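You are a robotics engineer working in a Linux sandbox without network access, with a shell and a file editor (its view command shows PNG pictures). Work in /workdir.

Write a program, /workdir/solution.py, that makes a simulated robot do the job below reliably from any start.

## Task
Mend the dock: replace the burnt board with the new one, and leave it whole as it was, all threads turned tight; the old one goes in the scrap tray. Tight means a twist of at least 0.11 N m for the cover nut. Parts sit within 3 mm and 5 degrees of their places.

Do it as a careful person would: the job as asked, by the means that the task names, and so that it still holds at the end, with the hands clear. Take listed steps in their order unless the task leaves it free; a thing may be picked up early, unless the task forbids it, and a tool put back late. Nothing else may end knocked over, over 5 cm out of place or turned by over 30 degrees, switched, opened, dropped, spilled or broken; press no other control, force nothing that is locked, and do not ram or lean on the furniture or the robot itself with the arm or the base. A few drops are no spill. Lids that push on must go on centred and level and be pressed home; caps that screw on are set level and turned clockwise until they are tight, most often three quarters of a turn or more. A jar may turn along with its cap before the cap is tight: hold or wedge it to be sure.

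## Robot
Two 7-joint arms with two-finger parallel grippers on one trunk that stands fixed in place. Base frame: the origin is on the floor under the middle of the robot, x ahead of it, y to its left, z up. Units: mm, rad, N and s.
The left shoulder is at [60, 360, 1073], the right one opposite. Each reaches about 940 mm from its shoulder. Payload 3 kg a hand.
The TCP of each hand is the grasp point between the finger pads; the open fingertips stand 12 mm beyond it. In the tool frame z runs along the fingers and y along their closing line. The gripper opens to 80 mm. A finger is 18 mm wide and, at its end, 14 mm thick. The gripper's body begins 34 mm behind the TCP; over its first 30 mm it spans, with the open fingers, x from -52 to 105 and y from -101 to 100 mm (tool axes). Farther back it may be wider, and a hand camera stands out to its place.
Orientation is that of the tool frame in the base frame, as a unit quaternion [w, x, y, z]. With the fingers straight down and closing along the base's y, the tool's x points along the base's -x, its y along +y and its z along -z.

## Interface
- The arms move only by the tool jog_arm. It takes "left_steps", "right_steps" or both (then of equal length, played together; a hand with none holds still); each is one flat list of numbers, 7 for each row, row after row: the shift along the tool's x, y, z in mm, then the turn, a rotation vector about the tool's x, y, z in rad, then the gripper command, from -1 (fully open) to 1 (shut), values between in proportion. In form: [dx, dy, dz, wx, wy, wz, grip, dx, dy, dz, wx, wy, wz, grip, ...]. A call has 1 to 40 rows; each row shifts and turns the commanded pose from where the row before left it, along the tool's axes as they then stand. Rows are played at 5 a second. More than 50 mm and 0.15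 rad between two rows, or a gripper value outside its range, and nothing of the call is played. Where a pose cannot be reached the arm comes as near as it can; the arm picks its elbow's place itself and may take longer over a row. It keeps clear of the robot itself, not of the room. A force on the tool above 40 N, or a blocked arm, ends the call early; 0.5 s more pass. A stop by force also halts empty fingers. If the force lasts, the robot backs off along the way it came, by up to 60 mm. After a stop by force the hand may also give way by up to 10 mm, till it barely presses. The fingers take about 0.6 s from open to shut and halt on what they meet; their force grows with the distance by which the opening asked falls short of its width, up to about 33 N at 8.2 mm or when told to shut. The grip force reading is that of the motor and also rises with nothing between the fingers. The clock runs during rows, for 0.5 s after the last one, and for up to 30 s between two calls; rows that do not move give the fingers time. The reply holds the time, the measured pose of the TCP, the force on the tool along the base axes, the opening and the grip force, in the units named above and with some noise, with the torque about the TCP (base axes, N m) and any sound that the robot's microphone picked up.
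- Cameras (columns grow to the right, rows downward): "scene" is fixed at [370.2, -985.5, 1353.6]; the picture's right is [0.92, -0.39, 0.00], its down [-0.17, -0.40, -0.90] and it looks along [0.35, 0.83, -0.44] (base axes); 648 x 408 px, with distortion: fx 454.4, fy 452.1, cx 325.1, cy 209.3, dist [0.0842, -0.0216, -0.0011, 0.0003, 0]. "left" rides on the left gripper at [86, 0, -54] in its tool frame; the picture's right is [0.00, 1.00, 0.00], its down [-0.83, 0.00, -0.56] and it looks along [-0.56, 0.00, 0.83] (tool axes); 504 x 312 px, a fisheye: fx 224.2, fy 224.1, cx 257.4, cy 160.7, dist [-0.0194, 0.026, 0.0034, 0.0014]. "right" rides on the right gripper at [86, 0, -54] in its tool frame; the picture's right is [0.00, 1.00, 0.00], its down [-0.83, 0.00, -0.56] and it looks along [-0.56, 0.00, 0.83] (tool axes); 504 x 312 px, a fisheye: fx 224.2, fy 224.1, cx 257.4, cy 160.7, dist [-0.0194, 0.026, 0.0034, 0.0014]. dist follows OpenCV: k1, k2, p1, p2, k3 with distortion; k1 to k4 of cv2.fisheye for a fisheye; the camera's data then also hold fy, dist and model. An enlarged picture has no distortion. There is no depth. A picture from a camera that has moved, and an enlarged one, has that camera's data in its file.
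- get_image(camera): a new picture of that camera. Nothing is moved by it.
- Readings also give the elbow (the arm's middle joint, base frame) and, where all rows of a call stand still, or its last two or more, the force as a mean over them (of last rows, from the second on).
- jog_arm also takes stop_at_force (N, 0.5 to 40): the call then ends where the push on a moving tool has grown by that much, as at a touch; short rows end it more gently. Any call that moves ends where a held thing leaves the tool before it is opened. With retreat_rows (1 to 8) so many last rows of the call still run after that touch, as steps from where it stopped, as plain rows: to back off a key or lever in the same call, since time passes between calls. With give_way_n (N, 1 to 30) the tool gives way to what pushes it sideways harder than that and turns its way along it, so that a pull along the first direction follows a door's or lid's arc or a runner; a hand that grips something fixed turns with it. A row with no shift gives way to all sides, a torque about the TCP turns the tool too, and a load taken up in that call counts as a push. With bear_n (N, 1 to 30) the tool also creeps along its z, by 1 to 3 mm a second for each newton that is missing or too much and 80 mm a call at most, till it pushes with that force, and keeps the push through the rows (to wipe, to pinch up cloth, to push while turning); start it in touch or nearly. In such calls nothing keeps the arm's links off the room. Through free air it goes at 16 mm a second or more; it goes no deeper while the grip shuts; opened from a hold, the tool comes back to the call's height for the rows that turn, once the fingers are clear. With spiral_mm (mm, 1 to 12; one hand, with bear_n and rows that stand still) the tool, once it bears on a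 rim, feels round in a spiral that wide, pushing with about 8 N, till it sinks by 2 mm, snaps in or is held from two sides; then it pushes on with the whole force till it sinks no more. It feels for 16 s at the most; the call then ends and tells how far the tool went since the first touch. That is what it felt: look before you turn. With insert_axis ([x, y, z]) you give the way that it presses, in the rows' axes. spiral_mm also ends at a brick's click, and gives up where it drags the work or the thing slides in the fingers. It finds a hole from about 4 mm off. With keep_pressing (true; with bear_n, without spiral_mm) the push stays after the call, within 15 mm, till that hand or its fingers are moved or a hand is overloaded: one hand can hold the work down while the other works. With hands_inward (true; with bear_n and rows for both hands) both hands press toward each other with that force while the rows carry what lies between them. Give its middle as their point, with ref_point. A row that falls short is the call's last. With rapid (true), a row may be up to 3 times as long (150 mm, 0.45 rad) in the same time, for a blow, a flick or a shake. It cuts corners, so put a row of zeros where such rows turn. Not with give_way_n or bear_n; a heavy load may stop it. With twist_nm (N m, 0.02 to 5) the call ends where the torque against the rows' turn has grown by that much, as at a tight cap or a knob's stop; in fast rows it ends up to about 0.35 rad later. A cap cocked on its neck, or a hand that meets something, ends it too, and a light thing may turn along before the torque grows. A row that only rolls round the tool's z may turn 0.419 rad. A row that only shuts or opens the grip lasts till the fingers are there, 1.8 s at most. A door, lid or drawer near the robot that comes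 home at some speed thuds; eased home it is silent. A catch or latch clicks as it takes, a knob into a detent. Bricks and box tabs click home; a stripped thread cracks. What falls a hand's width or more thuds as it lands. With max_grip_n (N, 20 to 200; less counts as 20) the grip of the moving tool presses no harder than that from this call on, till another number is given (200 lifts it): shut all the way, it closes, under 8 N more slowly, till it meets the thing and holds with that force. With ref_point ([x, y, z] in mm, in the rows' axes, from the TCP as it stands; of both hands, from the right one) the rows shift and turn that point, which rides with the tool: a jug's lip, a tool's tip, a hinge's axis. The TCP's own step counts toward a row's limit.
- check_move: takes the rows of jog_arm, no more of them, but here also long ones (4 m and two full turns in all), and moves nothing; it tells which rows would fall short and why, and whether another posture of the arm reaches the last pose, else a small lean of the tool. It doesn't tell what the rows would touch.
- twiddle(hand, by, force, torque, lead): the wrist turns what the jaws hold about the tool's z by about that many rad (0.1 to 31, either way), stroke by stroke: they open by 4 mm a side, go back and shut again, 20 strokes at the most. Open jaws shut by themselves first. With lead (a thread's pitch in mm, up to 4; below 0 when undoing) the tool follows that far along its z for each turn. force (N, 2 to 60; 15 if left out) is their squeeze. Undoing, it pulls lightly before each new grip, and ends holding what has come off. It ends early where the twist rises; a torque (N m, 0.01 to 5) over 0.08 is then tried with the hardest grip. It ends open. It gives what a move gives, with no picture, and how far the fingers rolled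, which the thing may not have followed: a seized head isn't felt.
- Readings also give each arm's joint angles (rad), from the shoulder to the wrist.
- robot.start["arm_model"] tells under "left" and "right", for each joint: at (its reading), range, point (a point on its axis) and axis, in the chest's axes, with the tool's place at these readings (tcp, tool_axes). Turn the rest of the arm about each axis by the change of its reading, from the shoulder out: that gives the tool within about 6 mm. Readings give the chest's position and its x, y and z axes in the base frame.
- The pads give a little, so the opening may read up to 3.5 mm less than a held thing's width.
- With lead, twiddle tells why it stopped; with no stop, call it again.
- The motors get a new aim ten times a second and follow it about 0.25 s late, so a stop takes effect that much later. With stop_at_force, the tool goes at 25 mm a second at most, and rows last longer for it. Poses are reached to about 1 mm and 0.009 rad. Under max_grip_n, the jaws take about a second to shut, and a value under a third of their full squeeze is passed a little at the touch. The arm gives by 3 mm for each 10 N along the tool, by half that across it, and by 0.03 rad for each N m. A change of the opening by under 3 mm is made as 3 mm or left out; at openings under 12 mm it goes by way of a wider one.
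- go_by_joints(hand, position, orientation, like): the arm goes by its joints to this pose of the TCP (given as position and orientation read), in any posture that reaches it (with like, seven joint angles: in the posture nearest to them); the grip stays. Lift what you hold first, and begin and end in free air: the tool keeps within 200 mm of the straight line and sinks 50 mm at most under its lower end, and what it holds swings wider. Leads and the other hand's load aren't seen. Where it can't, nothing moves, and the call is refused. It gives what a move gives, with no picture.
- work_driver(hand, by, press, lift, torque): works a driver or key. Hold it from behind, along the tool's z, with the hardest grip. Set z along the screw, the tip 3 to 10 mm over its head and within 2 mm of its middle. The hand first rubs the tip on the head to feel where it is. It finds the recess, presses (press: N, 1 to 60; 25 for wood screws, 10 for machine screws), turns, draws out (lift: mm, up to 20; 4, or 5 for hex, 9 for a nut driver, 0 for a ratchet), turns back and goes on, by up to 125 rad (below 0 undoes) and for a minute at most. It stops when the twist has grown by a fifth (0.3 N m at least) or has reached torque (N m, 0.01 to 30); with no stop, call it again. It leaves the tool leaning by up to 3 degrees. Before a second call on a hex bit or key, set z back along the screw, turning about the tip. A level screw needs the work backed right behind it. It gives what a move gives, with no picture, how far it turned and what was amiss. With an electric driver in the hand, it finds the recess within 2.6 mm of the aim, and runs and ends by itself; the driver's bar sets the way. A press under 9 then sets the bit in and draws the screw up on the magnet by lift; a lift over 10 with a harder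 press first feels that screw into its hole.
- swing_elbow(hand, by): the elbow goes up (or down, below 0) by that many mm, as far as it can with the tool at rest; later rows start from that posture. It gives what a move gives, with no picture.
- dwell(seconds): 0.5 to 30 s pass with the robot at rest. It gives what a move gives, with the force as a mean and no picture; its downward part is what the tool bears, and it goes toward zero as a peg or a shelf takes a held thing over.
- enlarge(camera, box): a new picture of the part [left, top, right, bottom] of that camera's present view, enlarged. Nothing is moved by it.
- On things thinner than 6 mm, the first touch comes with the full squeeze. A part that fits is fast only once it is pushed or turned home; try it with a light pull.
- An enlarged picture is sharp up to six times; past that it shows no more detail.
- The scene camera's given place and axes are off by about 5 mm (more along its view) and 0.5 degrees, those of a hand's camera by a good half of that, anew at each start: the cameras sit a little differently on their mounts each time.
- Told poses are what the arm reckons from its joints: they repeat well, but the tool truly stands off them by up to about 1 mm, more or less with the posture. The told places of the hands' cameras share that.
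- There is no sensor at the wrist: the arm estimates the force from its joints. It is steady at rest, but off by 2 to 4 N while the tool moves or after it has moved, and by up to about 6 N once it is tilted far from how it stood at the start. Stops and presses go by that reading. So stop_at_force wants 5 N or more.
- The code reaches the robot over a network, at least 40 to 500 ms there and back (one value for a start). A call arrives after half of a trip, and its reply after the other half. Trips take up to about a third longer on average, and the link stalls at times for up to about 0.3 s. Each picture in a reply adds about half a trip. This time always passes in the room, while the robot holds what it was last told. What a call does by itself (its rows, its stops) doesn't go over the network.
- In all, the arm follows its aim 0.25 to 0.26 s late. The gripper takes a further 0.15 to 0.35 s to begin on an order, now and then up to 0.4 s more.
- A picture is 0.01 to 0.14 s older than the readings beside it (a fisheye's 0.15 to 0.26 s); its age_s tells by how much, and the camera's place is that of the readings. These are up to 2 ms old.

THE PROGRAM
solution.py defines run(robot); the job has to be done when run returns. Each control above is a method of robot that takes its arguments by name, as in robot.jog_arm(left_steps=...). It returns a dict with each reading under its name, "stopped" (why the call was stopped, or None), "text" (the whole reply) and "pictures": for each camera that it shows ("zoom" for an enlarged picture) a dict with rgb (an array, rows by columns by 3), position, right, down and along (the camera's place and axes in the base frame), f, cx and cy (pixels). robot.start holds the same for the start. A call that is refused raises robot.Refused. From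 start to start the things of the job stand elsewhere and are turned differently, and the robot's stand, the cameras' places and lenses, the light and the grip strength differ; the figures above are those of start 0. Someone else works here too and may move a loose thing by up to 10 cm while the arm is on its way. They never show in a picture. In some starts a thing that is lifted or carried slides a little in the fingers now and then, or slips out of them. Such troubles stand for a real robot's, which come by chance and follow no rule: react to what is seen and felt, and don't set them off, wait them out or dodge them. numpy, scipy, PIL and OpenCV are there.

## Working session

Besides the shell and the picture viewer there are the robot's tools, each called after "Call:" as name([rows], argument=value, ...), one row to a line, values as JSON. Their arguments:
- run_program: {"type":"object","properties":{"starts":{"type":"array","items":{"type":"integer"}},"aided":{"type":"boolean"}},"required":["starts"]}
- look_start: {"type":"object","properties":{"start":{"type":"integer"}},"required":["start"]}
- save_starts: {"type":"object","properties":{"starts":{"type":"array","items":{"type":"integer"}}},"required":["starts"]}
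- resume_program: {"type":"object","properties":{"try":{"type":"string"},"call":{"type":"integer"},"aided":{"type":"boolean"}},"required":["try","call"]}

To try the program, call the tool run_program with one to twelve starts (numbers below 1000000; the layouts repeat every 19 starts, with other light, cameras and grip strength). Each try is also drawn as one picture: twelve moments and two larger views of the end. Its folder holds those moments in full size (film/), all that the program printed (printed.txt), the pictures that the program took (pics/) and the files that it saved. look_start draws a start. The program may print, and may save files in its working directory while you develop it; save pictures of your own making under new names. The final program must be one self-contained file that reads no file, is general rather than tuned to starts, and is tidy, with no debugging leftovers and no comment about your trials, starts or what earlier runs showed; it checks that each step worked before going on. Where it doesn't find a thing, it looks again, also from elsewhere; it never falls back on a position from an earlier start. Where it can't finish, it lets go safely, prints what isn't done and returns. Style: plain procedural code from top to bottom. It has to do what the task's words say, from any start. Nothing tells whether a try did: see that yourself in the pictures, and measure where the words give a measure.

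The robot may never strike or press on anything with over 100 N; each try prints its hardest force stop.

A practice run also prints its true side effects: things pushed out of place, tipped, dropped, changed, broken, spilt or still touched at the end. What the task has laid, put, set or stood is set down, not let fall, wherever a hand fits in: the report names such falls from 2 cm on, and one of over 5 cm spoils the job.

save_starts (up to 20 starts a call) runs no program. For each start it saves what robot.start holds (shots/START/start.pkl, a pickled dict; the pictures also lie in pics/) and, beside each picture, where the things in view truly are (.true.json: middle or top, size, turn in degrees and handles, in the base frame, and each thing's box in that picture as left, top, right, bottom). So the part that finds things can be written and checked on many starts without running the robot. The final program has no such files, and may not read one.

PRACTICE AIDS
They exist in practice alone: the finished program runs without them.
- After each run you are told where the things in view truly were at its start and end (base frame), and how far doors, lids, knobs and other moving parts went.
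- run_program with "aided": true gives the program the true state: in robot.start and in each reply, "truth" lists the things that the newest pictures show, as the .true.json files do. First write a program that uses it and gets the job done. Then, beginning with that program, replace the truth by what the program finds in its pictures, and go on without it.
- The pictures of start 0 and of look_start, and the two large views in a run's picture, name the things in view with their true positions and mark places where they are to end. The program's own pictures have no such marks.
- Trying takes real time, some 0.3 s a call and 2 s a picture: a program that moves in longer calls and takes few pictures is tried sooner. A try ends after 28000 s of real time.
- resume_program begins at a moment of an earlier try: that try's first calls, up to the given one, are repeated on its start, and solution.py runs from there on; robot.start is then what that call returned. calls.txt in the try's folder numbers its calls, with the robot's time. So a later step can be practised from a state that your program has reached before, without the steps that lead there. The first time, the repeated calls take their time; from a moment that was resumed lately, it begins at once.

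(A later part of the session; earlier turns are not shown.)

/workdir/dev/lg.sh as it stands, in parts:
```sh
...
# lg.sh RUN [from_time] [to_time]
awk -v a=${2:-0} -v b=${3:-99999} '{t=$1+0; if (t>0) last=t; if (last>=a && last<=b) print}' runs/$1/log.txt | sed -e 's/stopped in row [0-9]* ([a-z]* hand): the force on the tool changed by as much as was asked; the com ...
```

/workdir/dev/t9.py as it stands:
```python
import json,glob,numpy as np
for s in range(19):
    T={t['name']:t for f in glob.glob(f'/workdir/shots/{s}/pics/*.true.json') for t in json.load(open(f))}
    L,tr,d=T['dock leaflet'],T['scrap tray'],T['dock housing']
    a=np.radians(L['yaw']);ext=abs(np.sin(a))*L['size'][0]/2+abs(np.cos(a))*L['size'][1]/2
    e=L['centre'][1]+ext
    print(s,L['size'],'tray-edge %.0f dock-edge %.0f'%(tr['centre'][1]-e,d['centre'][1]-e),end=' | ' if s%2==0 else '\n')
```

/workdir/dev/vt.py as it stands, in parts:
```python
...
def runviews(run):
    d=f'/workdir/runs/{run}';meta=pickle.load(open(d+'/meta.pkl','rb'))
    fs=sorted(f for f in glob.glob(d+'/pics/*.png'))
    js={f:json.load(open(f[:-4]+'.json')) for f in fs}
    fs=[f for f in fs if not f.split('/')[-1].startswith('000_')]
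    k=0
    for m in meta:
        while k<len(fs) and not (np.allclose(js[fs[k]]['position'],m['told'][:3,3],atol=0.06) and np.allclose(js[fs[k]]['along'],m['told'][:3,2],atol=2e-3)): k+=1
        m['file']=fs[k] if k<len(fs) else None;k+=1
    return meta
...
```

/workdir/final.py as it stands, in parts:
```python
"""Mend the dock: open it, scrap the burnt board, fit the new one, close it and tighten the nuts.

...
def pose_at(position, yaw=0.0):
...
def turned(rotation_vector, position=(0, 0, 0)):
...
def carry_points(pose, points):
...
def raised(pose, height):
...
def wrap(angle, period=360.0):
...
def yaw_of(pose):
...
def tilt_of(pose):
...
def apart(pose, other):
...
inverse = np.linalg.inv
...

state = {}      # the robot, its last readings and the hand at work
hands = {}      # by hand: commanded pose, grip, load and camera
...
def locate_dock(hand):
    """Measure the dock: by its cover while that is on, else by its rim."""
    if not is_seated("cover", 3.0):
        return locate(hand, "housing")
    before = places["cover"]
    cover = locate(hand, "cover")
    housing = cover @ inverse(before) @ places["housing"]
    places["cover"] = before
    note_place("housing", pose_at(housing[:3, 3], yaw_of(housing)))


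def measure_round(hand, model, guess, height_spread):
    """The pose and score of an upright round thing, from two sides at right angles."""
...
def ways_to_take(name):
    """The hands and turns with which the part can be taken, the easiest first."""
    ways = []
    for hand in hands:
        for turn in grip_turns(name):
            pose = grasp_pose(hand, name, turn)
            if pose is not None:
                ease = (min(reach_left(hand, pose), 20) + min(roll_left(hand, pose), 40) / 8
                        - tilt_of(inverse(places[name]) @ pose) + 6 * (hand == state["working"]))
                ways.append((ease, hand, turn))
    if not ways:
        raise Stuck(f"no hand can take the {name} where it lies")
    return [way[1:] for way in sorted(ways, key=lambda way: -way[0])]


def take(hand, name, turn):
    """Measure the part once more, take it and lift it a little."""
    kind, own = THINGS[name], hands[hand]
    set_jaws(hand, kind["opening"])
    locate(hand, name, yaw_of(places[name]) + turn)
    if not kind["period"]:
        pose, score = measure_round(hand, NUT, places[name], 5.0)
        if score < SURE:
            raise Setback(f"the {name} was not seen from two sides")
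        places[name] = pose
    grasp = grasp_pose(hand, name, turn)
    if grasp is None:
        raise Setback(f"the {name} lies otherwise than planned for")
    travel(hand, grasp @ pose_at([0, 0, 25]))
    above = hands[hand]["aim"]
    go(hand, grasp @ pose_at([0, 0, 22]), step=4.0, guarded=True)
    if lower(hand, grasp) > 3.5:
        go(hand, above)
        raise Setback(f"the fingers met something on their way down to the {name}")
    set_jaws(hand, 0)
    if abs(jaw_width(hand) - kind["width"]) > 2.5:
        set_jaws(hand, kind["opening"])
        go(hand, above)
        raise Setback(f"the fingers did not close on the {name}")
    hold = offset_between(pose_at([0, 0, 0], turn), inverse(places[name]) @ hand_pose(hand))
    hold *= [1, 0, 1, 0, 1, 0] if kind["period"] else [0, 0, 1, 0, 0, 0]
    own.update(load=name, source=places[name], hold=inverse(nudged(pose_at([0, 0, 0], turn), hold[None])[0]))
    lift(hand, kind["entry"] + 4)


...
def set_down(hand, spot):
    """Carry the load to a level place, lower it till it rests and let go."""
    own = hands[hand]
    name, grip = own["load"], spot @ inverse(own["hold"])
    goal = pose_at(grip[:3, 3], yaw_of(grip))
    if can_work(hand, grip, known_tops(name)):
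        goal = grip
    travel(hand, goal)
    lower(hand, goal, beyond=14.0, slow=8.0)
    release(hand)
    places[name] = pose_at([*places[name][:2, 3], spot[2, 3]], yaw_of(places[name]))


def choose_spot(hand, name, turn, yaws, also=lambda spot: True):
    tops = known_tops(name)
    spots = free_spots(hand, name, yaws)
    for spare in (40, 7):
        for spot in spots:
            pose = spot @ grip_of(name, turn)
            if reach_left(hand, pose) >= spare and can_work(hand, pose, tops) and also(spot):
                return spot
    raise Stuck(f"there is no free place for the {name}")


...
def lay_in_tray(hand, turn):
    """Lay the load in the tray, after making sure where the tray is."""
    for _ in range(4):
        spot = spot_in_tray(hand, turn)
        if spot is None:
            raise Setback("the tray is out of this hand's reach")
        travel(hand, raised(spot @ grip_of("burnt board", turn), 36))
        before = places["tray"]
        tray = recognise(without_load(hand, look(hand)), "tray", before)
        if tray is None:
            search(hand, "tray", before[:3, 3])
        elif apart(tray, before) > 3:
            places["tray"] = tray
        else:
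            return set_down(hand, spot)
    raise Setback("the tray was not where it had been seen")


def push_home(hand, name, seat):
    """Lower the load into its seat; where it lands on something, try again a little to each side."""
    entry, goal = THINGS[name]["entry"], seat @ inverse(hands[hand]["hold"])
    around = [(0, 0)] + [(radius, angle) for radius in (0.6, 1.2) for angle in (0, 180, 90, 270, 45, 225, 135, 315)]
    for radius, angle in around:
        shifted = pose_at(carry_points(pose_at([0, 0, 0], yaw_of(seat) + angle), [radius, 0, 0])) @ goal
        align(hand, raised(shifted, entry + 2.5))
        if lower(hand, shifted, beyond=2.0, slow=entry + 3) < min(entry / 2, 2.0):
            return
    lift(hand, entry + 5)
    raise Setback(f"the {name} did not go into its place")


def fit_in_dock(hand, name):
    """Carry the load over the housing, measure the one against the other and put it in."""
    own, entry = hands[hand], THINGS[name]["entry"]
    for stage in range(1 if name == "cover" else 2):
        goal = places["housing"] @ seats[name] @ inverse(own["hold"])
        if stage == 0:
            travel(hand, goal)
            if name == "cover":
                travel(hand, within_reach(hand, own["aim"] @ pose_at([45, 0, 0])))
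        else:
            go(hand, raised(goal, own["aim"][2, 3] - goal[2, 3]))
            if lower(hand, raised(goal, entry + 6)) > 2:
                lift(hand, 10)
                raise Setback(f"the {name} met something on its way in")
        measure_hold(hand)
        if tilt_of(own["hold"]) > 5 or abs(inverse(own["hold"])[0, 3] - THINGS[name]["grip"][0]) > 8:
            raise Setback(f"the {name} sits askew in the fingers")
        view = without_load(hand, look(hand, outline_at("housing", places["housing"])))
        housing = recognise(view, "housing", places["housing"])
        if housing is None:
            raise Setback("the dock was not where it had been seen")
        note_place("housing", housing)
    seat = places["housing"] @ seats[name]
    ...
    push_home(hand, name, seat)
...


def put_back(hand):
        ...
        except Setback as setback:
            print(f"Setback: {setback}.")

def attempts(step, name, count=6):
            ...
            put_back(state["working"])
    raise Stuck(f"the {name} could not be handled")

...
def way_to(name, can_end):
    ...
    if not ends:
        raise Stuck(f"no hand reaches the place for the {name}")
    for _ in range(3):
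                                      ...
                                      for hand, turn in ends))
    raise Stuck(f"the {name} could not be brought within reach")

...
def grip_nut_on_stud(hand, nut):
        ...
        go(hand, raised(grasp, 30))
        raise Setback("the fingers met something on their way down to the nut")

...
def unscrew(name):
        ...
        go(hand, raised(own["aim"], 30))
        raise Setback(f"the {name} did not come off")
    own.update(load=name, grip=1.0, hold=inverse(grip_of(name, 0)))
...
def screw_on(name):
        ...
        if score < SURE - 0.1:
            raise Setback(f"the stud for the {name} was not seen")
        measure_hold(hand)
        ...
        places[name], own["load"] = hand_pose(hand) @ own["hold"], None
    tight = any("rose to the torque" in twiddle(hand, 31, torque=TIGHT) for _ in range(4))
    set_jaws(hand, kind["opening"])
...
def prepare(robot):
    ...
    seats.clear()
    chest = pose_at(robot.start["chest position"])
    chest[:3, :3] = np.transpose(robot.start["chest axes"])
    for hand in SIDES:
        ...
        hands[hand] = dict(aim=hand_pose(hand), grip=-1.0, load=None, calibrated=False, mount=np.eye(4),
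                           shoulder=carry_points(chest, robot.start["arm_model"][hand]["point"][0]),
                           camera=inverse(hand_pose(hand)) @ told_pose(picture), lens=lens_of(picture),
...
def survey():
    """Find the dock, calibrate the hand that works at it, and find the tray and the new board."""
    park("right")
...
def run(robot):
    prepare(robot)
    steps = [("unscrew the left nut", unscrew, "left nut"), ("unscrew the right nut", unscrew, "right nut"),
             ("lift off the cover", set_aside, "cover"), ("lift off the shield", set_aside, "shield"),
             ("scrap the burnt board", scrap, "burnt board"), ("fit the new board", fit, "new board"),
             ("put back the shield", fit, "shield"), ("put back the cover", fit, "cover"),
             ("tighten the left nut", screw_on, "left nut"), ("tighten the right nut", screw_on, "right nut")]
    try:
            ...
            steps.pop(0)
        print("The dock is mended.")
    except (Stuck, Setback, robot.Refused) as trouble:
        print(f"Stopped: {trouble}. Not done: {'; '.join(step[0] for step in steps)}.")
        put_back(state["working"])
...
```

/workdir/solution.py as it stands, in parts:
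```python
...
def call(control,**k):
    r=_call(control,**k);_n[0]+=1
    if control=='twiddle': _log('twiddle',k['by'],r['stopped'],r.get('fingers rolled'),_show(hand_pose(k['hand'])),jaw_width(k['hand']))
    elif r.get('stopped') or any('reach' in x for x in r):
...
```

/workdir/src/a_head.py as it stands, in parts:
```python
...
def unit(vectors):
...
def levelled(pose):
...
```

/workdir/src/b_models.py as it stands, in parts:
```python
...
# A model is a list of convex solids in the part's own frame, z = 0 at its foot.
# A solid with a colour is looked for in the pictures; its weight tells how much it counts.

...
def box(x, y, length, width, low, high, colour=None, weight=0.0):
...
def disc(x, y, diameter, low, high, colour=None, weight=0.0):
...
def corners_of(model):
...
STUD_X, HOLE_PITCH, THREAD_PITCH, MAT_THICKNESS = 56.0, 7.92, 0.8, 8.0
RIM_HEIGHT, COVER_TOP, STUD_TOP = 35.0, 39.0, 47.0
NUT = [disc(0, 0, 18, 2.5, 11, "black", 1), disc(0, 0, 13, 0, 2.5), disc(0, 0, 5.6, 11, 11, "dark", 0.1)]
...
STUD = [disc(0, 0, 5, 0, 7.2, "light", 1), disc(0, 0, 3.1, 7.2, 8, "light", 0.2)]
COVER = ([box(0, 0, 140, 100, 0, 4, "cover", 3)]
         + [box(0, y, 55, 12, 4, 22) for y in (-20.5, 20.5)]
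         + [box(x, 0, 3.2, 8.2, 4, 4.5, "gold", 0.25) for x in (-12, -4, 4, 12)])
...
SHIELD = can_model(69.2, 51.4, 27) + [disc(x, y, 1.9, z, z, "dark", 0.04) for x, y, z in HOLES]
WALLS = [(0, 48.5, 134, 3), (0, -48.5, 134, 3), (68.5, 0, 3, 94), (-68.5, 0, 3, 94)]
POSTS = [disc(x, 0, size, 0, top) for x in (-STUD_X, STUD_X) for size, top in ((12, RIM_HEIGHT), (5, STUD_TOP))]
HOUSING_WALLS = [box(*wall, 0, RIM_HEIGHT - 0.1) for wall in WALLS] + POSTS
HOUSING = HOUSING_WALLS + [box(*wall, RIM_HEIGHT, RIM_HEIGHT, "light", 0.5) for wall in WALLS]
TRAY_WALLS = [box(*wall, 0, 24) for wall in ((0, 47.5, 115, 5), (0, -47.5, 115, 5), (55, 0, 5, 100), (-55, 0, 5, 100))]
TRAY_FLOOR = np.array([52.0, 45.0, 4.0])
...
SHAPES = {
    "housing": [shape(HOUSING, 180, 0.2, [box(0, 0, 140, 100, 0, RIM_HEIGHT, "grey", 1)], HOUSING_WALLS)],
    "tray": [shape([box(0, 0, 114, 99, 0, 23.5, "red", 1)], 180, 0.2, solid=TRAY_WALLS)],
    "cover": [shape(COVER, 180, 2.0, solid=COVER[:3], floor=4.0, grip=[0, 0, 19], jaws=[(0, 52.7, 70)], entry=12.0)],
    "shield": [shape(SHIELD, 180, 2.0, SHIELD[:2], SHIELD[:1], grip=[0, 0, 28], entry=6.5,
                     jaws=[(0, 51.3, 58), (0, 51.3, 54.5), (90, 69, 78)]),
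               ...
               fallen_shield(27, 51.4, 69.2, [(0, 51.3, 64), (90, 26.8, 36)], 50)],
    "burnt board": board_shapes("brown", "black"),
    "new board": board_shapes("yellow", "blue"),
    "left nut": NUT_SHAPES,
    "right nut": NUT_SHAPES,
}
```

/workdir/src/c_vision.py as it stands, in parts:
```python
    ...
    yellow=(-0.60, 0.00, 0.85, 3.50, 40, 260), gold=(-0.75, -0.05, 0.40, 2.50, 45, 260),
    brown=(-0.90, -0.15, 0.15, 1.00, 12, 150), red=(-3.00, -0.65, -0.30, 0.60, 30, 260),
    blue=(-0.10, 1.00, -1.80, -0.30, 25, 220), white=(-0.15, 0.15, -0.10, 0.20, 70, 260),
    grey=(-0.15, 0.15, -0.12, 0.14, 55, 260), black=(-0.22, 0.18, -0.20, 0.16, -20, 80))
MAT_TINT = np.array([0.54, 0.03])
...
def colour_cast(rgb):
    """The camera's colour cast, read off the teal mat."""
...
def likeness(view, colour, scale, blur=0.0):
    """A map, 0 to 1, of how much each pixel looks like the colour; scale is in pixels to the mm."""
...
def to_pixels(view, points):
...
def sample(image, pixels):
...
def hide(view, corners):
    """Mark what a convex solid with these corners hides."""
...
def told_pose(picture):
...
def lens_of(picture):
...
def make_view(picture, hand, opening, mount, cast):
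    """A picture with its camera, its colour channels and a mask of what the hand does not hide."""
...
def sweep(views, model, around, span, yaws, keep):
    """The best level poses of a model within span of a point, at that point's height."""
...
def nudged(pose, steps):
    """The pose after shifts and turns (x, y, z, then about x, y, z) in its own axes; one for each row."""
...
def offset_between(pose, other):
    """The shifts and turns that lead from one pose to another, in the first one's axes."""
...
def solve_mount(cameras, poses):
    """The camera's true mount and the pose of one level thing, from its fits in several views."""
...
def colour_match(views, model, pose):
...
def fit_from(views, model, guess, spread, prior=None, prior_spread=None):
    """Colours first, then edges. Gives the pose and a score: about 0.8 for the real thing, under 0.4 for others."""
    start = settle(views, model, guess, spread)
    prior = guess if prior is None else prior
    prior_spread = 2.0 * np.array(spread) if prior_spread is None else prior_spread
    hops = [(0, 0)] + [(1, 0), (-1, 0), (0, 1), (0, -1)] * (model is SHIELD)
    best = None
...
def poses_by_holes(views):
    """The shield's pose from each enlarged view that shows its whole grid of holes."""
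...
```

```bash
cd /workdir && sed -i "s/for t in json.load(open(f))}/for t in (lambda x: x['things'] if isinstance(x,dict) else x)(json.load(open(f)))}/" dev/t9.py && python3 dev/t9.py
```

```text
0 [420.0, 193.0, 265.0] tray-edge 194 dock-edge 378 | 1 [420.0, 193.0, 265.0] tray-edge 191 dock-edge 358
2 [420.0, 193.0, 265.0] tray-edge 162 dock-edge 317 | 3 [420.0, 193.0, 265.0] tray-edge 135 dock-edge 281
4 [420.0, 193.0, 265.0] tray-edge 218 dock-edge 366 | 5 [420.0, 193.0, 265.0] tray-edge 187 dock-edge 337
6 [420.0, 193.0, 265.0] tray-edge 151 dock-edge 319 | 7 [420.0, 193.0, 265.0] tray-edge 112 dock-edge 261
8 [420.0, 193.0, 265.0] tray-edge 165 dock-edge 321 | 9 [420.0, 193.0, 265.0] tray-edge 173 dock-edge 375
10 [420.0, 193.0, 265.0] tray-edge 179 dock-edge 349 | 11 [420.0, 193.0, 265.0] tray-edge 95 dock-edge 255
12 [420.0, 193.0, 265.0] tray-edge 200 dock-edge 347 | 13 [420.0, 193.0, 265.0] tray-edge 91 dock-edge 275
14 [420.0, 193.0, 265.0] tray-edge 116 dock-edge 267 | 15 [420.0, 193.0, 265.0] tray-edge 91 dock-edge 280
16 [420.0, 193.0, 265.0] tray-edge 116 dock-edge 290 | 17 [420.0, 193.0, 265.0] tray-edge 98 dock-edge 265
18 [420.0, 193.0, 265.0] tray-edge 113 dock-edge 261 | 
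```

```bash
cd /workdir && python3 - <<'EOF'
s=open('src/b_models.py').read()
s=s.replace('''POSTS = [disc(x, 0, size, 0, top) for x in (-STUD_X, STUD_X) for size, top in ((12, RIM_HEIGHT), (5, STUD_TOP))]
''','''POSTS = [disc(x, 0, size, 0, top) for x in (-STUD_X, STUD_X) for size, top in ((12, RIM_HEIGHT), (5, STUD_TOP))]
PINS = [disc(x, y, 3, 0, 17) for x in (-25, 25) for y in (-16, 16)]
''')
s=s.replace('''"grey", 1)], HOUSING_WALLS)],''','''"grey", 1)], HOUSING_WALLS + PINS)],''')
s=s.replace('''[shape([box(0, 0, 114, 99, 0, 23.5, "red", 1)], 180, 0.2, solid=TRAY_WALLS)]''','''[shape(TRAY, 180, 0.5, TRAY[:1], TRAY_WALLS)]''')
s=s.replace('''TRAY_WALLS = [''','''TRAY = [box(0, 0, 115.5, 100, 21, 23.5, "red", 1), box(0, 0, 110, 95, 0, 21, "red", 0.5)]
TRAY_WALLS = [''')
open('src/b_models.py','w').write(s)
s=open('src/c_vision.py').read()
s=s.replace("brown=(-0.90, -0.15, 0.15, 1.00, 12, 150)","brown=(-0.90, -0.08, 0.14, 1.00, 12, 150)")
s=s.replace("black=(-0.22, 0.18, -0.20, 0.16, -20, 80)","black=(-0.26, 0.18, -0.20, 0.26, -20, 80)")
s=s.replace("hops = [(0, 0)] + [(1, 0), (-1, 0), (0, 1), (0, -1)] * (model is SHIELD)","hops = [(0, 0)] + [(1, 0), (-1, 0), (0, 1), (0, -1)] * (model is SHIELD or model is COVER)")
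s=s.replace('''    """Colours first, then edges. Gives the pose and a score: about 0.8 for the real thing, under 0.4 for others."""''','''    """Colours first, then edges. Gives the pose and a score: about 0.8 for the real thing, under 0.4 for others.

    The shield's holes and the cover's contacts repeat, so these two are also tried one pitch to each side.
    """''')
open('src/c_vision.py','w').write(s)
EOF
cat > src/d_robot.py <<'EOF'


# ---------------------------------------------------------------- the arms
# A hand's pose is its tool frame turned upright: z points up the fingers and the camera looks along x.

FLIP = np.diag([-1.0, 1.0, -1.0, 1.0])
SIDES = {"left": 1, "right": -1}
FINGERTIP, FINGER_HALF_WIDTH, FINGER_THICKNESS, BODY_HEIGHT = 12.0, 9.0, 14.0, 34.0
BODY_BACK, BODY_FRONT, BODY_SIDE = -105.0, 52.0, 101.0
BODY_CORNERS = np.array([[x, side * y, z] for side in (-1, 1)
                         for x, y, z in ((-105, 45, 52), (-32, 101, 34), (32, 101, 34), (52, 101, 44))])
WRIST_HEIGHT, WRIST_OFFSET, ARM_LENGTH, ROLL_RANGE = 207.0, 88.0, 719.0, 164.0
TOUCH_FORCE = 9.0

state = {}      # the robot, its last readings, the hand at work and where the work area ends
hands = {}      # by hand: commanded pose, grip, load and camera
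places = {}     # by thing: its last known pose
shapes = {}     # by thing: the way that it lies
seats = {}      # by part: its place in the housing's frame
lost = set()    # the parts that have to be searched for


class Setback(Exception):
    """A step went wrong in a way that another attempt may mend."""


class Stuck(Exception):
    """The job cannot be finished."""


def call(control, **arguments):
    reply = getattr(state["robot"], control)(**arguments)
    state["readings"].update(reply)
    return reply


def hand_pose(hand):
    pose = pose_at(state["readings"][hand + "_position"])
    pose[:3, :3] = Rotation.from_quat(np.roll(state["readings"][hand + "_orientation"], -1)).as_matrix()
    return pose @ FLIP


def jaw_width(hand):
    return state["readings"][hand + "_width"]


def reach_left(hand, pose):
    """How many mm more the arm could stretch at this pose."""
    wrist = pose[:3, 3] + WRIST_HEIGHT * pose[:3, 2] - hands[hand]["shoulder"]
    return ARM_LENGTH - np.hypot(np.hypot(*wrist[:2]) - WRIST_OFFSET, wrist[2])


def middle_yaw(hand, pose):
    """The hand's yaw at the middle of the wrist's roll."""
    x, y, _ = pose[:3, 3] - hands[hand]["shoulder"]
    return np.degrees(np.arctan2(y, x)) - 45 * SIDES[hand]


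def roll_left(hand, pose):
    return ROLL_RANGE - abs(wrap(yaw_of(pose) - middle_yaw(hand, pose)))


def room_left(pose):
    """How far the hand's body is inside the work area's right end."""
    return carry_points(pose, BODY_CORNERS)[:, 1].min() - state["right end"]


def within_reach(hand, pose, spare=3.0):
    """The pose, drawn into the work area and toward the shoulder as far as the arm's length asks."""
    pose = pose_at([0, max(0.0, -room_left(pose)), 0]) @ pose
    for _ in range(300):
        if reach_left(hand, pose) >= spare:
            break
        pose = pose_at(2 * unit((hands[hand]["shoulder"] - pose[:3, 3]) * [1, 1, 0])) @ pose
    return pose


def poses_between(hand, start, goal, step):
    """A straight way that turns the wrist the way round that it can go."""
    yaws = [middle_yaw(hand, pose) + wrap(yaw_of(pose) - middle_yaw(hand, pose)) for pose in (start, goal)]
    leans = [offset_between(levelled(pose), pose)[3:] for pose in (start, goal)]
    turn = abs(yaws[1] - yaws[0]) + 1.5 * np.linalg.norm(leans[1] - leans[0])
    count = int(np.ceil(max(np.linalg.norm(goal[:3, 3] - start[:3, 3]) / step, turn / 7.5, 1e-6)))
    return [pose_at(start[:3, 3] * (1 - t) + goal[:3, 3] * t, yaws[0] * (1 - t) + yaws[1] * t)
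            @ turned(leans[0] * (1 - t) + leans[1] * t) for t in np.arange(1, count + 1) / count]


def go(hand, *goals, step=40.0, guarded=False):
    """Move through the goals and come to rest. Gives whether the way was free; a lost load is a setback."""
    own, rows = hands[hand], []
    for goal in goals:
        for pose in poses_between(hand, own["aim"], goal, step):
            offset = offset_between(own["aim"] @ FLIP, pose @ FLIP)
            rows.append([*offset[:3], *np.radians(offset[3:]), own["grip"]])
            own["aim"] = pose
    rows += [[0.0] * 6 + [own["grip"]]] * 3
    options = dict(stop_at_force=TOUCH_FORCE) if guarded else {}
    stopped = ""
    while rows and not stopped:
        steps, rows = [float(value) for row in rows[:40] for value in row], rows[40:]
        stopped = call("jog_arm", **{hand + "_steps": steps}, **options)["stopped"] or ""
    miss = offset_between(own["aim"], hand_pose(hand))
    arrived = not stopped and np.linalg.norm(miss[:3]) < 3 and np.linalg.norm(miss[3:]) < 2
    own["aim"] = nudged(own["aim"], miss[None] * (0.4 if arrived else 1.0))[0]
    if own["load"] and (jaw_width(hand) < own["width"] - 4 or "left the tool" in stopped):
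        name = own["load"]
        let_go(hand)
        places[name] = pose_at([*places[name][:2, 3], mat_height()], yaw_of(places[name]))
        lost.add(name)
        raise Setback(f"the {name} slipped out of the fingers")
    return arrived


def set_jaws(hand, opening):
    grip = 1 - opening / 40
    if abs(grip - hands[hand]["grip"]) > 0.01:
        hands[hand]["grip"] = grip
        call("jog_arm", **{hand + "_steps": [0.0] * 6 + [grip]})


def let_go(hand):
    """Open the fingers and draw the hand up and back."""
    own = hands[hand]
    places[own["load"]], own["load"] = hand_pose(hand) @ own["hold"], None
    set_jaws(hand, own["opening"])
    go(hand, within_reach(hand, raised(own["aim"] @ pose_at([0, 0, 15]), 15)), step=10.0)


def lower(hand, goal, beyond=0.0, slow=5.0):
    """Feel the way down to the goal, and that much beyond. Gives the height over the goal at the end."""
    for _ in range(2):
        start = hand_pose(hand)[2, 3] - goal[2, 3]
        if start < slow + 3 or go(hand, raised(goal, slow), step=4.0, guarded=True):
            go(hand, raised(goal, -beyond), step=1.5, guarded=True)
        height = hand_pose(hand)[2, 3] - goal[2, 3]
        if height < 1.5 or start - height < 1.0:
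            break
    return height


def lift(hand, height):
    goal = raised(hands[hand]["aim"], height)
    if not any(go(hand, goal, step=3.0, guarded=True) for _ in range(3)):
        raise Setback(f"the {hands[hand]['load']} did not come free")


def align(hand, goal, tolerance=0.4):
    """Go to the goal, and again until the hand stands that close to it sideways."""
    for _ in range(4):
        go(hand, goal, step=5.0, guarded=True)
        if apart(hand_pose(hand), goal) < tolerance:
            break


# ---------------------------------------------------------------- keeping clear

def mat_height():
    return places["housing"][2, 3]


def corners_at(name, pose=None):
    return carry_points(places[name] if pose is None else pose, shapes[name]["corners"])


def known_points(but=None):
    """Points on the edges of all things known."""
    return np.concatenate([carry_points(pose, shapes[name]["points"]) for name, pose in places.items() if name != but])


def under_body(x, y, margin):
    return (x > BODY_BACK - margin) & (x < BODY_FRONT + margin) & (np.abs(y) < BODY_SIDE + margin)


def headroom(pose, points, opening, load, margin):
    """How far the hand's body, and its fingers with their load, are above the given points."""
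    x, y, z = carry_points(inverse(pose), points).T
    fingers = (np.abs(x) < FINGER_HALF_WIDTH + margin) & (np.abs(y) < opening / 2 + FINGER_THICKNESS + margin)
    gaps = [BODY_HEIGHT - z[under_body(x, y, margin)], -FINGERTIP - z[fingers]]
    if load is not None:
        least, most = load.min(axis=0), load.max(axis=0)
        gaps.append(least[2] - z[(x > least[0] - margin) & (x < most[0] + margin)
                                 & (y > least[1] - margin) & (y < most[1] + margin)])
    return np.min(np.concatenate(gaps), initial=np.inf)


def can_work(hand, pose, points, opening):
    """Whether the arm reaches this pose with the hand's body and its open fingers clear of the points."""
    if reach_left(hand, pose) < 7 or roll_left(hand, pose) < 8 or room_left(pose) < 0:
        return False
    x, y, z = carry_points(inverse(pose), points).T
    out = np.abs(y) - opening / 2
    fingers = ((np.abs(x) < FINGER_HALF_WIDTH + 1) & (z > -FINGERTIP - 1)
               & (out > -1) & (out < FINGER_THICKNESS + 1 + np.maximum(z - 6, 0)))
    return not (fingers | under_body(x, y, 3) & (z > BODY_HEIGHT - 3)).any()


def travel(hand, goal):
    """Rise, cross over and come to stand at or above the goal, no higher than the things on the way ask."""
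    own, load = hands[hand], None
    step, margin, gap, floor = 20.0, 14.0, 12.0, mat_height() + 45
    if own["load"]:
        step, margin, gap = 12.0, 6.0, 10.0 if own["width"] > 18 else 6.0
        load = corners_at(own["load"], own["hold"])
    way = [own["aim"]] + poses_between(hand, own["aim"], goal, step)
    points, heights = known_points(own["load"]), []
    for share, pose in zip(np.linspace(0, 1, len(way)), way):
        if own["load"]:
            floor = pose[2, 3] + mat_height() + 6 + gap - carry_points(pose, load)[:, 2].min()
        elif share < 1:
            floor = max(pose[2, 3], mat_height() + (85 if apart(way[0], goal) > 25 else 45))
        else:
            floor = mat_height() + 45
        heights.append(max(floor, pose[2, 3] + gap - headroom(pose, points, jaw_width(hand), load, margin),
                           goal[2, 3] if apart(pose, goal) < 30 else 0))
    heights = [max(heights[max(0, k - 1):k + 2]) for k in range(len(way))] + [heights[-1]]
    way = [within_reach(hand, raised(pose, height - pose[2, 3])) for pose, height in zip(way + [goal], heights)]
    if not go(hand, *way, step=15.0 if own["load"] else 40.0) and not go(hand, way[-1], guarded=True):
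        raise Setback(f"the {hand} hand did not get through")


def parking(hand):
    return pose_at(hands[hand]["shoulder"] + [390, 140 * SIDES[hand], 130])


def park(hand):
    """Up, back toward the trunk and out to the side."""
    rest, now = parking(hand), hands[hand]["aim"]
    up = within_reach(hand, raised(now, max(0.0, rest[2, 3] - 200 - now[2, 3])))
    go(hand, up, pose_at([rest[0, 3], up[1, 3], rest[2, 3]]), rest)


def use(hand):
    """Make this the hand at work, with the other out of its way and its camera calibrated."""
    if state["working"] != hand:
        park(state["working"])
        state["working"] = hand
        rest = parking(hand)
        go(hand, pose_at([rest[0, 3], places["housing"][1, 3], rest[2, 3]]))
    if not hands[hand]["calibrated"]:
        calibrate(hand)
    return hand


def best_hand(pose):
    """The hand at work if it reaches well above the pose with ease, else the one that reaches it better."""
    pose = raised(levelled(pose), 40)
    if reach_left(state["working"], pose) >= 20:
        return state["working"]
    return max(hands, key=lambda hand: reach_left(hand, pose))
EOF
cat > src/e_look.py <<'EOF'


# ---------------------------------------------------------------- finding things

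SURE, CLEAR = 0.5, 0.8      # the scores from which a fit counts as the thing, and needs no second try
BENCH_GUESS = 850.0


def look(hand, corners=None):
    """A picture from the hand's camera; enlarged around the corners, if given."""
    own = hands[hand]
    picture = None
    if corners is not None:
        lens = dict(own["lens"], told=hand_pose(hand) @ own["camera"], mount=own["mount"])
        pixels = to_pixels(lens, corners)
        least, most = np.clip(pixels.min(axis=0) - 12, 0, own["size"]), np.clip(pixels.max(axis=0) + 12, 0, own["size"])
        if (most - least).min() > 20:
            middle, half = (least + most) / 2, np.maximum((most - least) / 2, 42)
            window = np.r_[np.maximum(middle - half, 0), np.minimum(middle + half, own["size"])]
            picture = call("enlarge", camera=hand, box=[int(value) for value in window])["pictures"]["zoom"]
    if picture is None:
        picture = call("get_image", camera=hand)["pictures"][hand]
    return make_view(picture, hand_pose(hand), jaw_width(hand), own["mount"], own["cast"])


def look_past_load(hand, corners=None):
    own, view = hands[hand], look(hand, corners)
    for solid in shapes[own["load"]]["solid"]:
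        view = hide(view, carry_points(hand_pose(hand) @ own["hold"], solid["corners"] * 1.03))
    return view


def look_closely(hand, corners, yaws, height=38.0):
    """Enlarged pictures of the corners, taken from that height above them at each of the yaws."""
    point, views = [*corners[:, :2].mean(axis=0), corners[:, 2].max() + height], []
    for yaw in yaws:
        travel(hand, within_reach(hand, pose_at(point, yaw), 5.0))
        views.append(look(hand, corners))
    return views


def two_sides(hand, pose, last=None):
    """Two yaws at right angles that the wrist can take over this pose, ending with the last if that is given."""
    middle = middle_yaw(hand, pose)
    yaw = middle + np.clip(wrap((yaw_of(hands[hand]["aim"]) if last is None else last) - middle), -150, 150)
    other = yaw - 90 * np.sign(yaw - middle + 1e-6)
    return (yaw, other) if last is None else (other, yaw)


def overview(hand, point, yaw=0.0):
    """A wide picture of the bench around a point."""
    stand = pose_at([*point[:2], mat_height() + 190], yaw) @ pose_at([-70, 0, 0])
    set_jaws(hand, 80)
    travel(hand, within_reach(hand, stand, 20.0))
    return look(hand)


def fit_shape(views, shape, guess, height_spread=4.0, slant=None):
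    slant = slant or shape["slant"]
    spread = [3, 3, height_spread, slant, slant, 3 if shape["period"] else 0.01]
    return fit_from(views, shape["model"], guess, spread, guess if tilt_of(guess) > 4 else levelled(guess))


def candidates(views, shape, around, span, heights):
    """Poses at which the colours suggest this shape, with how well they match, the likeliest first."""
    found, yaws = [], np.arange(0, shape["period"] or 1, 5.0 if np.ptp(shape["corners"]) > 30 else 15.0)
    for height in heights:
        for pose in sweep(views, shape["rough"], [*around[:2], height], span, yaws, 4):
            found.append((colour_match(views, shape["rough"], pose), pose))
    kept = []
    for match, pose in sorted(found, key=lambda item: -item[0]):
        if match > 0.2 and all(np.abs(offset_between(pose, other)).max() > 12 for _, other in kept):
            kept.append((match, pose))
    return kept


def nearest_turn(name, pose):
    """Of the turns that look alike, the one nearest to the last known."""
    change = wrap(yaw_of(pose) - yaw_of(places.get(name, pose)))
    return pose @ pose_at([0, 0, 0], 180 * (shapes[name]["period"] == 180 and abs(change) > 90))


def recognise(views, name, guess):
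    """The thing's pose if the views show it at or near the guess, else None."""
    best = fit_shape(views, shapes[name], guess)
    if best[1] < CLEAR:
        for _, pose in candidates(views, shapes[name], guess[:3, 3], 30, [guess[2, 3]])[:3]:
            pose, score = fit_shape(views, shapes[name], pose)
            best = max(best, (pose, score - 0.05), key=lambda fit: fit[1])
    return nearest_turn(name, best[0]) if best[1] >= SURE else None


def identify(views, name, around, heights):
    """The best fit near a point among all the ways in which the thing can lie: score, shape and pose."""
    twins = [pose for other, pose in places.items() if other != name and SHAPES[other] is SHAPES[name]]
    best = 0.0, SHAPES[name][0], None
    for shape in SHAPES[name]:
        guesses = poses_by_holes(views) if shape["model"] is SHIELD else []
        guesses += [pose for _, pose in candidates(views, shape, around, 36, heights)[:3]]
        for slant in (shape["slant"], 12.0)[:1 + ("grip" in shape)]:
            for guess in guesses:
                if best[0] >= CLEAR and (best[1] is shape or best[1]["period"] and not best[1]["doubt"]):
                    break
                pose, score = fit_shape(views, shape, guess, 5.0, slant)
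                if (score - shape["doubt"] > best[0] - best[1]["doubt"] + 0.02 * (slant > shape["slant"])
                        and tilt_of(pose) < 40 and all(apart(pose, twin) > 10 for twin in twins)):
                    best = score, shape, pose
    return best


def space_around(name, point):
    """The corners of a box that holds the thing, however it lies near the point."""
    half = np.abs(SHAPES[name][0]["corners"][:, :2]).max() + 20
    tallest = max(shape["corners"][:, 2].max() for shape in SHAPES[name])
    return point + corners_of([box(0, 0, 2 * half, 2 * half, -5, tallest + 5)])


def search(hand, name, around):
    """Look for a thing from several places, farther afield each time, and note where and how it lies."""
    dock, loose = places["housing"][:3, 3], "grip" in SHAPES[name][0]
    far, near = (mat_height() + np.array(steps if loose else [0]) for steps in ([-3, 12, 36], [-8, 0, 8, 16, 27, 39]))
    sideways = -90.0 * SIDES[hand]
    for point, yaw, span in ((around, 0, 140), (around, sideways, 140), (around + [90, 0, 0], 0, 200),
                             (dock, 0, 300), (dock + [0, 250, 0], 0, 300), (dock + [60, -100, 0], sideways, 300)):
        view = overview(hand, point, yaw)
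        hints = sorted((hint for shape in SHAPES[name] for hint in candidates([view], shape, point, span, far)),
                       key=lambda hint: np.linalg.norm(hint[1][:2, 3] - around[:2]) / 1000 - hint[0])
        spots, fits = [dock] * (name == "shield"), []
        for _, pose in hints:
            if len(spots) < 5 and all(np.linalg.norm(pose[:2, 3] - spot[:2]) > 25 for spot in spots):
                spots.append(pose[:3, 3])
        for spot in spots:
            fits.append(identify([look(hand, space_around(name, spot))], name, spot, far))
            if fits[-1][0] >= CLEAR and not fits[-1][1]["doubt"]:
                break
        fits = sorted((fit for fit in fits if fit[0] > SURE - 0.15), key=lambda fit: fit[1]["doubt"] - fit[0])
        for score, shape, pose in fits[:3]:
            if loose and not (score >= CLEAR and shape["period"] and not shape["doubt"]):
                space = space_around(name, pose[:3, 3])
                views = look_closely(hand, space, two_sides(hand, pose), max(30.0, np.ptp(space[:, 0]) / 2))
                score, shape, pose = identify(views, name, pose[:3, 3], near)
            if score >= SURE + shape["doubt"] / 2:
                shapes[name] = shape
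                note_place(name, nearest_turn(name, pose))
                lost.discard(name)
                return
    raise Stuck(f"the {name} was not found")


def locate(hand, name, yaw=None):
    """Measure a thing from close by, a small one from two sides, searching for it if it is not where it was."""
    for _ in range(6):
        guess, corners = places[name], corners_at(name)
        if np.ptp(shapes[name]["corners"]) < 30:
            yaws = two_sides(hand, guess, yaw)
        else:
            turns = [yaw_of(guess), yaw_of(guess) + 180] if yaw is None else [yaw]
            yaws = [max(turns, key=lambda angle: min(40, roll_left(hand, pose_at(guess[:3, 3], angle))))]
        pose = recognise(look_closely(hand, corners, yaws, 42.0 if len(yaws) == 1 else 32.0), name, guess)
        if pose is None:
            search(hand, name, guess[:3, 3])
            continue
        note_place(name, pose)
        if apart(pose, guess) < 4 and abs(wrap(yaw_of(pose) - yaw_of(guess))) < 5:
            return pose
    raise Stuck(f"the {name} could not be measured")


def note_place(name, pose):
    """Note a thing's pose; what is in the dock moves with the housing."""
    if name == "housing":
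        pose = levelled(pose)
        for part in [part for part in seats if is_seated(part, 3.0)]:
            places[part] = pose @ inverse(places[name]) @ places[part]
    places[name] = pose


def seat_of(name):
    return places["housing"] @ seats[name]


def is_upright(name):
    return shapes[name] is SHAPES[name][0]


def is_seated(name, slack=1.0):
    period = shapes[name]["period"]
    shift = carry_points(inverse(seat_of(name)), places[name][:3, 3])
    twist = wrap(yaw_of(places[name]) - yaw_of(seat_of(name)), period) if period else 0.0
    return (name not in lost and is_upright(name) and np.hypot(*shift[:2]) < 2.0 * slack and abs(shift[2]) < 2.0 * slack
            and tilt_of(places[name]) < 2.5 * slack and abs(twist) < 3 * slack)


def is_aside(name):
    x, y, _ = carry_points(inverse(places["housing"]), corners_at(name)).T
    return name not in lost and (x.min() > 68 or x.max() < -68 or y.min() > 48 or y.max() < -48)


def locate_dock():
    """Measure the dock, by its cover while that is on, else by its rim. Gives the hand that did it."""
    hand = use(best_hand(places["housing"]))
    if is_seated("cover", 3.0):
        before = places["cover"]
        housing = locate(hand, "cover") @ inverse(before) @ places["housing"]
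        places["cover"] = before
        note_place("housing", housing)
    elif is_aside("cover"):
        locate(hand, "housing")
    return hand


def measure_hold(hand):
    """Measure how the load sits in the fingers, which fix all but its slide and its swing between them."""
    own = hands[hand]
    name, pose = own["load"], hand_pose(hand)
    view = look(hand, corners_at(name, pose @ own["hold"]))
    if shapes[name]["period"]:
        spreads = [2, 0.3, 2, 0.3, 2, 0.3], [6, 0.3, 6, 0.3, 12, 0.3]
        loose = [10, 0.6, 10, 0.5, 20, 0.5]
    else:
        spreads = [0.2, 0.2, 2, 0.05, 0.05, 0.01], [0.2, 0.2, 5, 0.05, 0.05, 0.01]
        loose = [0.05, 0.05, 6, 0.05, 0.05, 0.01]
    best = None, SURE - 0.1
    for spread in spreads:
        best = max(best, fit_from([view], shapes[name]["model"], pose @ own["hold"], spread, None, loose),
                   key=lambda fit: fit[1])
        if best[1] > SURE + 0.15:
            break
    if best[0] is None:
        raise Setback(f"the {name} was not seen in the fingers")
    own["hold"] = inverse(pose) @ best[0]
    if np.linalg.norm(offset_between(own["first hold"], own["hold"]) * [1 / 8, 0, 1 / 9, 0, 1 / 5, 0]) > 1:
        raise Setback(f"the {name} has slid too far in the fingers")


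def confirm(hand, model, pose, corners):
    """With the load in hand, measure again something level whose height is known; None if it is not there."""
    spread = [1.5, 1.5, 0.05, 0.02, 0.02, 0.01 if model is STUD else 1.0]
    found, score = fit_from([look_past_load(hand, corners)], model, pose, spread)
    return found if score > SURE - 0.12 and apart(found, pose) < 4 else None


def find_dock(hand):
    """Find the closed dock from high up and note where its parts must be."""
    rest, cover = parking(hand), shapes["cover"]
    for bench in BENCH_GUESS + np.array([0, -40, 40, -80, 80]):
        for lookout in ([30, -400, -40], [130, -250, -40], [130, -480, -10]):
            stand = pose_at(rest[:3, 3] + lookout)
            go(hand, stand)
            for _, guess in candidates([look(hand)], cover, stand[:3, 3] + [200, 0, 0], 300,
                                       [bench + MAT_THICKNESS + RIM_HEIGHT])[:5]:
                pose, score = fit_shape([look(hand, corners_at("cover", guess))], cover, guess, 10.0)
                if tilt_of(pose) < 4 and score > SURE + 0.1:
                    places["housing"] = pose_at(pose[:3, 3] - [0, 0, RIM_HEIGHT], wrap(yaw_of(pose) + 90, 180) - 90)
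                    seats.update({"cover": pose_at([0, 0, RIM_HEIGHT]), "shield": pose_at([0, 0, 4.8]),
                                  "burnt board": pose_at([0, 0, 10]), "left nut": pose_at([-STUD_X, 0, COVER_TOP]),
                                  "right nut": pose_at([STUD_X, 0, COVER_TOP])})
                    places.update({name: seat_of(name) for name in seats})
                    return
    raise Stuck("the dock was not found")


def calibrate(hand):
    """Find the camera's true mount by looking at the dock while the wrist rolls."""
    own = hands[hand]
    name = "housing" if is_aside("cover") else "cover"
    set_jaws(hand, 80)
    for _ in range(4):
        cameras, poses = [], []
        stand = within_reach(hand, raised(places["housing"], 98), 25.0)
        for roll in (0, 100, 50, -50, -100):
            travel(hand, pose_at(stand[:3, 3], middle_yaw(hand, stand) + roll))
            view = look(hand, corners_at(name))
            pose = recognise([view], name, places[name])
            if pose is not None:
                cameras.append(view["told"])
                poses.append(pose)
        if len(poses) >= 3:
            pose, mount, misfit = solve_mount(cameras, poses)
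            if misfit < 1.5:
                break
        else:
            before = places[name]
            search(hand, name, before[:3, 3])
            pose = places[name]
            places["cover"] = before if name == "cover" else places["cover"]
        note_place("housing", pose_at([*pose[:2, 3], mat_height()], yaw_of(pose)))
    else:
        raise Stuck(f"the {hand} camera could not be calibrated")
    housing = raised(pose, -RIM_HEIGHT if name == "cover" else 0)
    rise = mat_height() - housing[2, 3] if any(other["calibrated"] for other in hands.values()) else 0.0
    own.update(mount=mount, calibrated=True)
    raise_camera(hand, rise)
    note_place("housing", raised(housing, rise))


def raise_camera(hand, rise):
    own = hands[hand]
    own["mount"] = inverse(own["camera"]) @ raised(own["camera"] @ own["mount"], rise)


def feel_height():
    """Touch the cover with the fingertips, which settles how high the camera sits on the hand."""
    for _ in range(3):
        hand = locate_dock()
        set_jaws(hand, 70)
        touch = raised(places["housing"], COVER_TOP + FINGERTIP)
        if abs(wrap(yaw_of(touch) - yaw_of(hand_pose(hand)))) > 90:
            touch = touch @ pose_at([0, 0, 0], 180)
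        go(hand, raised(touch, 35))
        rise = lower(hand, raised(touch, -14), slow=26.0) - 14
        go(hand, raised(touch, 45))
        if abs(rise) < 12:
            raise_camera(hand, rise)
            note_place("housing", raised(places["housing"], rise))
            return
    raise Stuck("the cover was not felt where it was seen")


# ---------------------------------------------------------------- free places

CELL = 3.0


def map_ground(hand):
    """A grid over the work area: its points, which of them are bare, and which of those are on the mat."""
    dock = places["housing"][:3, 3]
    grid = np.stack(np.meshgrid(np.arange(-240, 150, CELL), np.arange(-240, 600, CELL), [0.0], indexing="ij"), -1)
    grid = grid[:, :, 0] + dock
    mat, wood = np.zeros((2,) + grid.shape[:2], np.uint8)
    for offset in (0, 280):
        view = overview(hand, dock + [-20, offset, 0])
        for ground, colour, depth in ((mat, "mat", 0), (wood, "wood", MAT_THICKNESS)):
            ground |= sample(likeness(view, colour, 1.0) * view["seen"], to_pixels(view, grid - [0, 0, depth])) > 0.5
    near = np.ones((5, 5), np.uint8)
    ground = dict(grid=grid, mat=np.float32(mat), bare=mat | wood | (cv2.dilate(mat, near) & cv2.dilate(wood, near)))
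    for name in places:
        occupy(ground, corners_at(name))
    return ground


def occupy(ground, corners):
    cells = (corners[:, 1::-1] - ground["grid"][0, 0, 1::-1]) / CELL
    cv2.fillConvexPoly(ground["bare"], cv2.convexHull(np.round(cells).astype(np.int32)), 0)


def free_spots(ground, half, yaws):
    """Poses at which a rectangle of these half sides lies on bare mat or bench, the handiest first."""
    grid, axis = ground["grid"], np.arange(-48, 49) * CELL
    room = cv2.distanceTransform(np.pad(ground["bare"], 1), cv2.DIST_L2, 5)[1:-1, 1:-1] * CELL
    cells = np.stack(np.meshgrid(axis, axis, [0.0], indexing="ij"), -1)[:, :, 0]
    spots = []
    for rank, yaw in enumerate(yaws):
        area = (np.abs(carry_points(pose_at([0, 0, 0], -yaw), cells)[..., :2]) <= np.add(half, 1)).all(axis=-1)
        margin = cv2.erode(room, area.astype(np.uint8), borderValue=0)
        on_mat = cv2.filter2D(ground["mat"], -1, np.float32(area / area.sum()))
        cost = (np.linalg.norm(grid[..., :2] - places["housing"][:2, 3], axis=-1) - 6 * np.minimum(margin, 20)
                + 40 * rank + 400 * ((on_mat > 0.005) & (on_mat < 0.995)) + 800 * ((on_mat > 0.005) & (on_mat < 0.62)))
        for i, j in 2 * np.argwhere(margin[::2, ::2] >= 3):
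            spots.append((cost[i, j], grid[i, j] - [0, 0, MAT_THICKNESS * (on_mat[i, j] < 0.005)], yaw))
    return (pose_at(point, yaw) for _, point, yaw in sorted(spots, key=lambda spot: spot[0]))
EOF
cat > src/f_job.py <<'EOF'


# ---------------------------------------------------------------- planning grasps
# A way to take a part names the hand, the jaws' turn, width and opening, and the hand's pose on the part (grip).
# Where the square grasp is blocked or out of reach, the hand pitches, rolls, rises or slides along the part.

VARIANTS = sorted(((abs(pitch) / 4 + rise / 2 + 2 * abs(slide), abs(roll) / 3, pitch, roll, rise, slide)
                   for pitch in (0, -3, 3, -6, 6, -10, 10, -16, 16, -24, 24) for roll in (0, -3, 3, -6, 6, -10, 10)
                   for rise in (0, 2, 4, 6) for slide in (0, -0.5, 0.5, -1, 1)), key=lambda item: item[0] + item[1])
PAD_DEPTH, TIPPING_LEAN, TIPPING_ROOM = 6.0, -33.0, (125.0, 60.0)


def square_ways(name):
    shape = shapes[name]
    return [dict(hand=hand, shape=shape, width=width, opening=opening, rank=rank, odd=0.0, turn=turn + more,
                 grip=pose_at(shape["grip"], turn + more))
            for hand in hands for rank, (turn, width, opening) in enumerate(shape["jaws"])
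            for more in range(0, 360, 180 if shape["period"] else 45)]


def plan_grasp(name, way):
    """The way with the nearest grasp that fits the part as it lies, or None."""
    hand, shape, points = way["hand"], shapes[name], known_points(name)
    place = places[name] if tilt_of(places[name]) > 2.5 else levelled(places[name])
    middle = pose_at(np.subtract(shape["grip"], [0, 0, PAD_DEPTH]), way["turn"])
    tips = [[i * FINGER_HALF_WIDTH, j * (way["opening"] / 2 + FINGER_THICKNESS), -FINGERTIP] for i in (-1, 1) for j in (-1, 1)]
    if reach_left(hand, place) < -100 or roll_left(hand, place @ middle) < 6:
        return None
    for odd, rolled, pitch, roll, rise, slide in VARIANTS:
        pads = middle @ turned([0, pitch, 0], [slide * way["width"] / 4, 0, rise])
        local = pads @ turned([roll, 0, 0]) @ pose_at([0, 0, PAD_DEPTH])
        pose = place @ local
        if (tilt_of(pose) < 30 and carry_points(local, tips)[:, 2].min() > shape["floor"] + 0.5
                and carry_points(pose, tips)[:, 2].min() > corners_at(name, place)[:, 2].min() + 0.5
                and carry_points(pose, BODY_CORNERS)[:, 2].min() > mat_height() + 10
                and can_work(hand, pose, points, way["opening"])):
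            ease = (min(reach_left(hand, pose), 20) + min(roll_left(hand, pose), 40) / 8
                    + 6 * (hand == state["working"]) - 4 * (odd + rolled + way["rank"]))
            return dict(way, pose=pose, grip=pads @ pose_at([0, 0, PAD_DEPTH]), odd=odd, ease=ease)
    return None


def ways_to_take(name):
    """The ways in which the part can be taken where it lies, the easiest first."""
    ways = [way for way in (plan_grasp(name, way) for way in square_ways(name)) if way]
    if not ways:
        raise Stuck(f"no hand can take the {name} where it lies")
    return sorted(ways, key=lambda way: -way["ease"])


def serves_at(way, place, points):
    return can_work(way["hand"], place @ way["grip"], points, way["opening"])


def footprint(way):
    """Half the sides of the ground that the part and the open fingers need."""
    fingers = np.abs(way["grip"][:2, :2]) @ [FINGER_HALF_WIDTH, way["opening"] / 2 + FINGER_THICKNESS]
    return np.maximum(np.abs(way["shape"]["corners"][:, :2]).max(axis=0), fingers)


def first_spot(ground, name, way, yaws, also=lambda spot: True, half=None):
    points = known_points(name)
    for spare in (40, 7):
        for spot in free_spots(ground, footprint(way) if half is None else half, yaws):
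            if reach_left(way["hand"], spot @ way["grip"]) >= spare and serves_at(way, spot, points) and also(spot):
                return spot
    return None


def choose_spot(name, way, yaws, also=lambda spot: True, half=None):
    """A free place on which this way can set the part down, with room kept for the large parts still in the dock."""
    ground = map_ground(use(way["hand"]))
    for large in ("cover", "shield"):
        if name.endswith("nut") and is_seated(large, 3.0) and half is None and "new board" not in seats:
            plain = next(way for way in square_ways(large) if way["hand"] == max(
                hands, key=lambda hand: min(20, reach_left(hand, raised(places["housing"], 40)))))
            spot = first_spot(ground, large, plain, [yaw_of(places[large])])
            if spot is not None:
                occupy(ground, carry_points(spot, corners_of([box(0, 0, *(2 * footprint(plain) + 10), 0, 1)])))
    spot = first_spot(ground, name, way, yaws, also, half)
    if spot is None:
        raise Stuck(f"there is no free place for the {name}")
    return spot


def all_yaws(name, way):
    """Turns for a part that is set aside: as it was in the dock, or those that suit the hand."""
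    if name in ("cover", "shield") and is_upright(name):
        return yaw_of(places["housing"]) + wrap(yaw_of(places[name]) - yaw_of(places["housing"]), 360).round(-1) // 90 * 0 + np.array([0, 180, 90, -90])
    return np.array([0, -45, 45, -90, 90, 180]) * SIDES[way["hand"]] - way["turn"]


# ---------------------------------------------------------------- handling parts

def close_on(name, way, spare):
    """Go down on the part, close the fingers and lift it a little. It goes to the spare place after a setback."""
    hand, grasp, own = way["hand"], way["pose"], hands[way["hand"]]
    set_jaws(hand, way["opening"])
    travel(hand, grasp @ pose_at([0, 0, 25]))
    above = own["aim"]
    go(hand, grasp @ pose_at([0, 0, 22]), step=4.0, guarded=True)
    go(hand, grasp @ pose_at([0, 0, 6]), step=4.0, guarded=True)
    if lower(hand, grasp) > 3.0:
        go(hand, above)
        raise Setback(f"the fingers met something on their way down to the {name}")
    set_jaws(hand, 0)
    if abs(jaw_width(hand) - way["width"]) > 3:
        set_jaws(hand, way["opening"])
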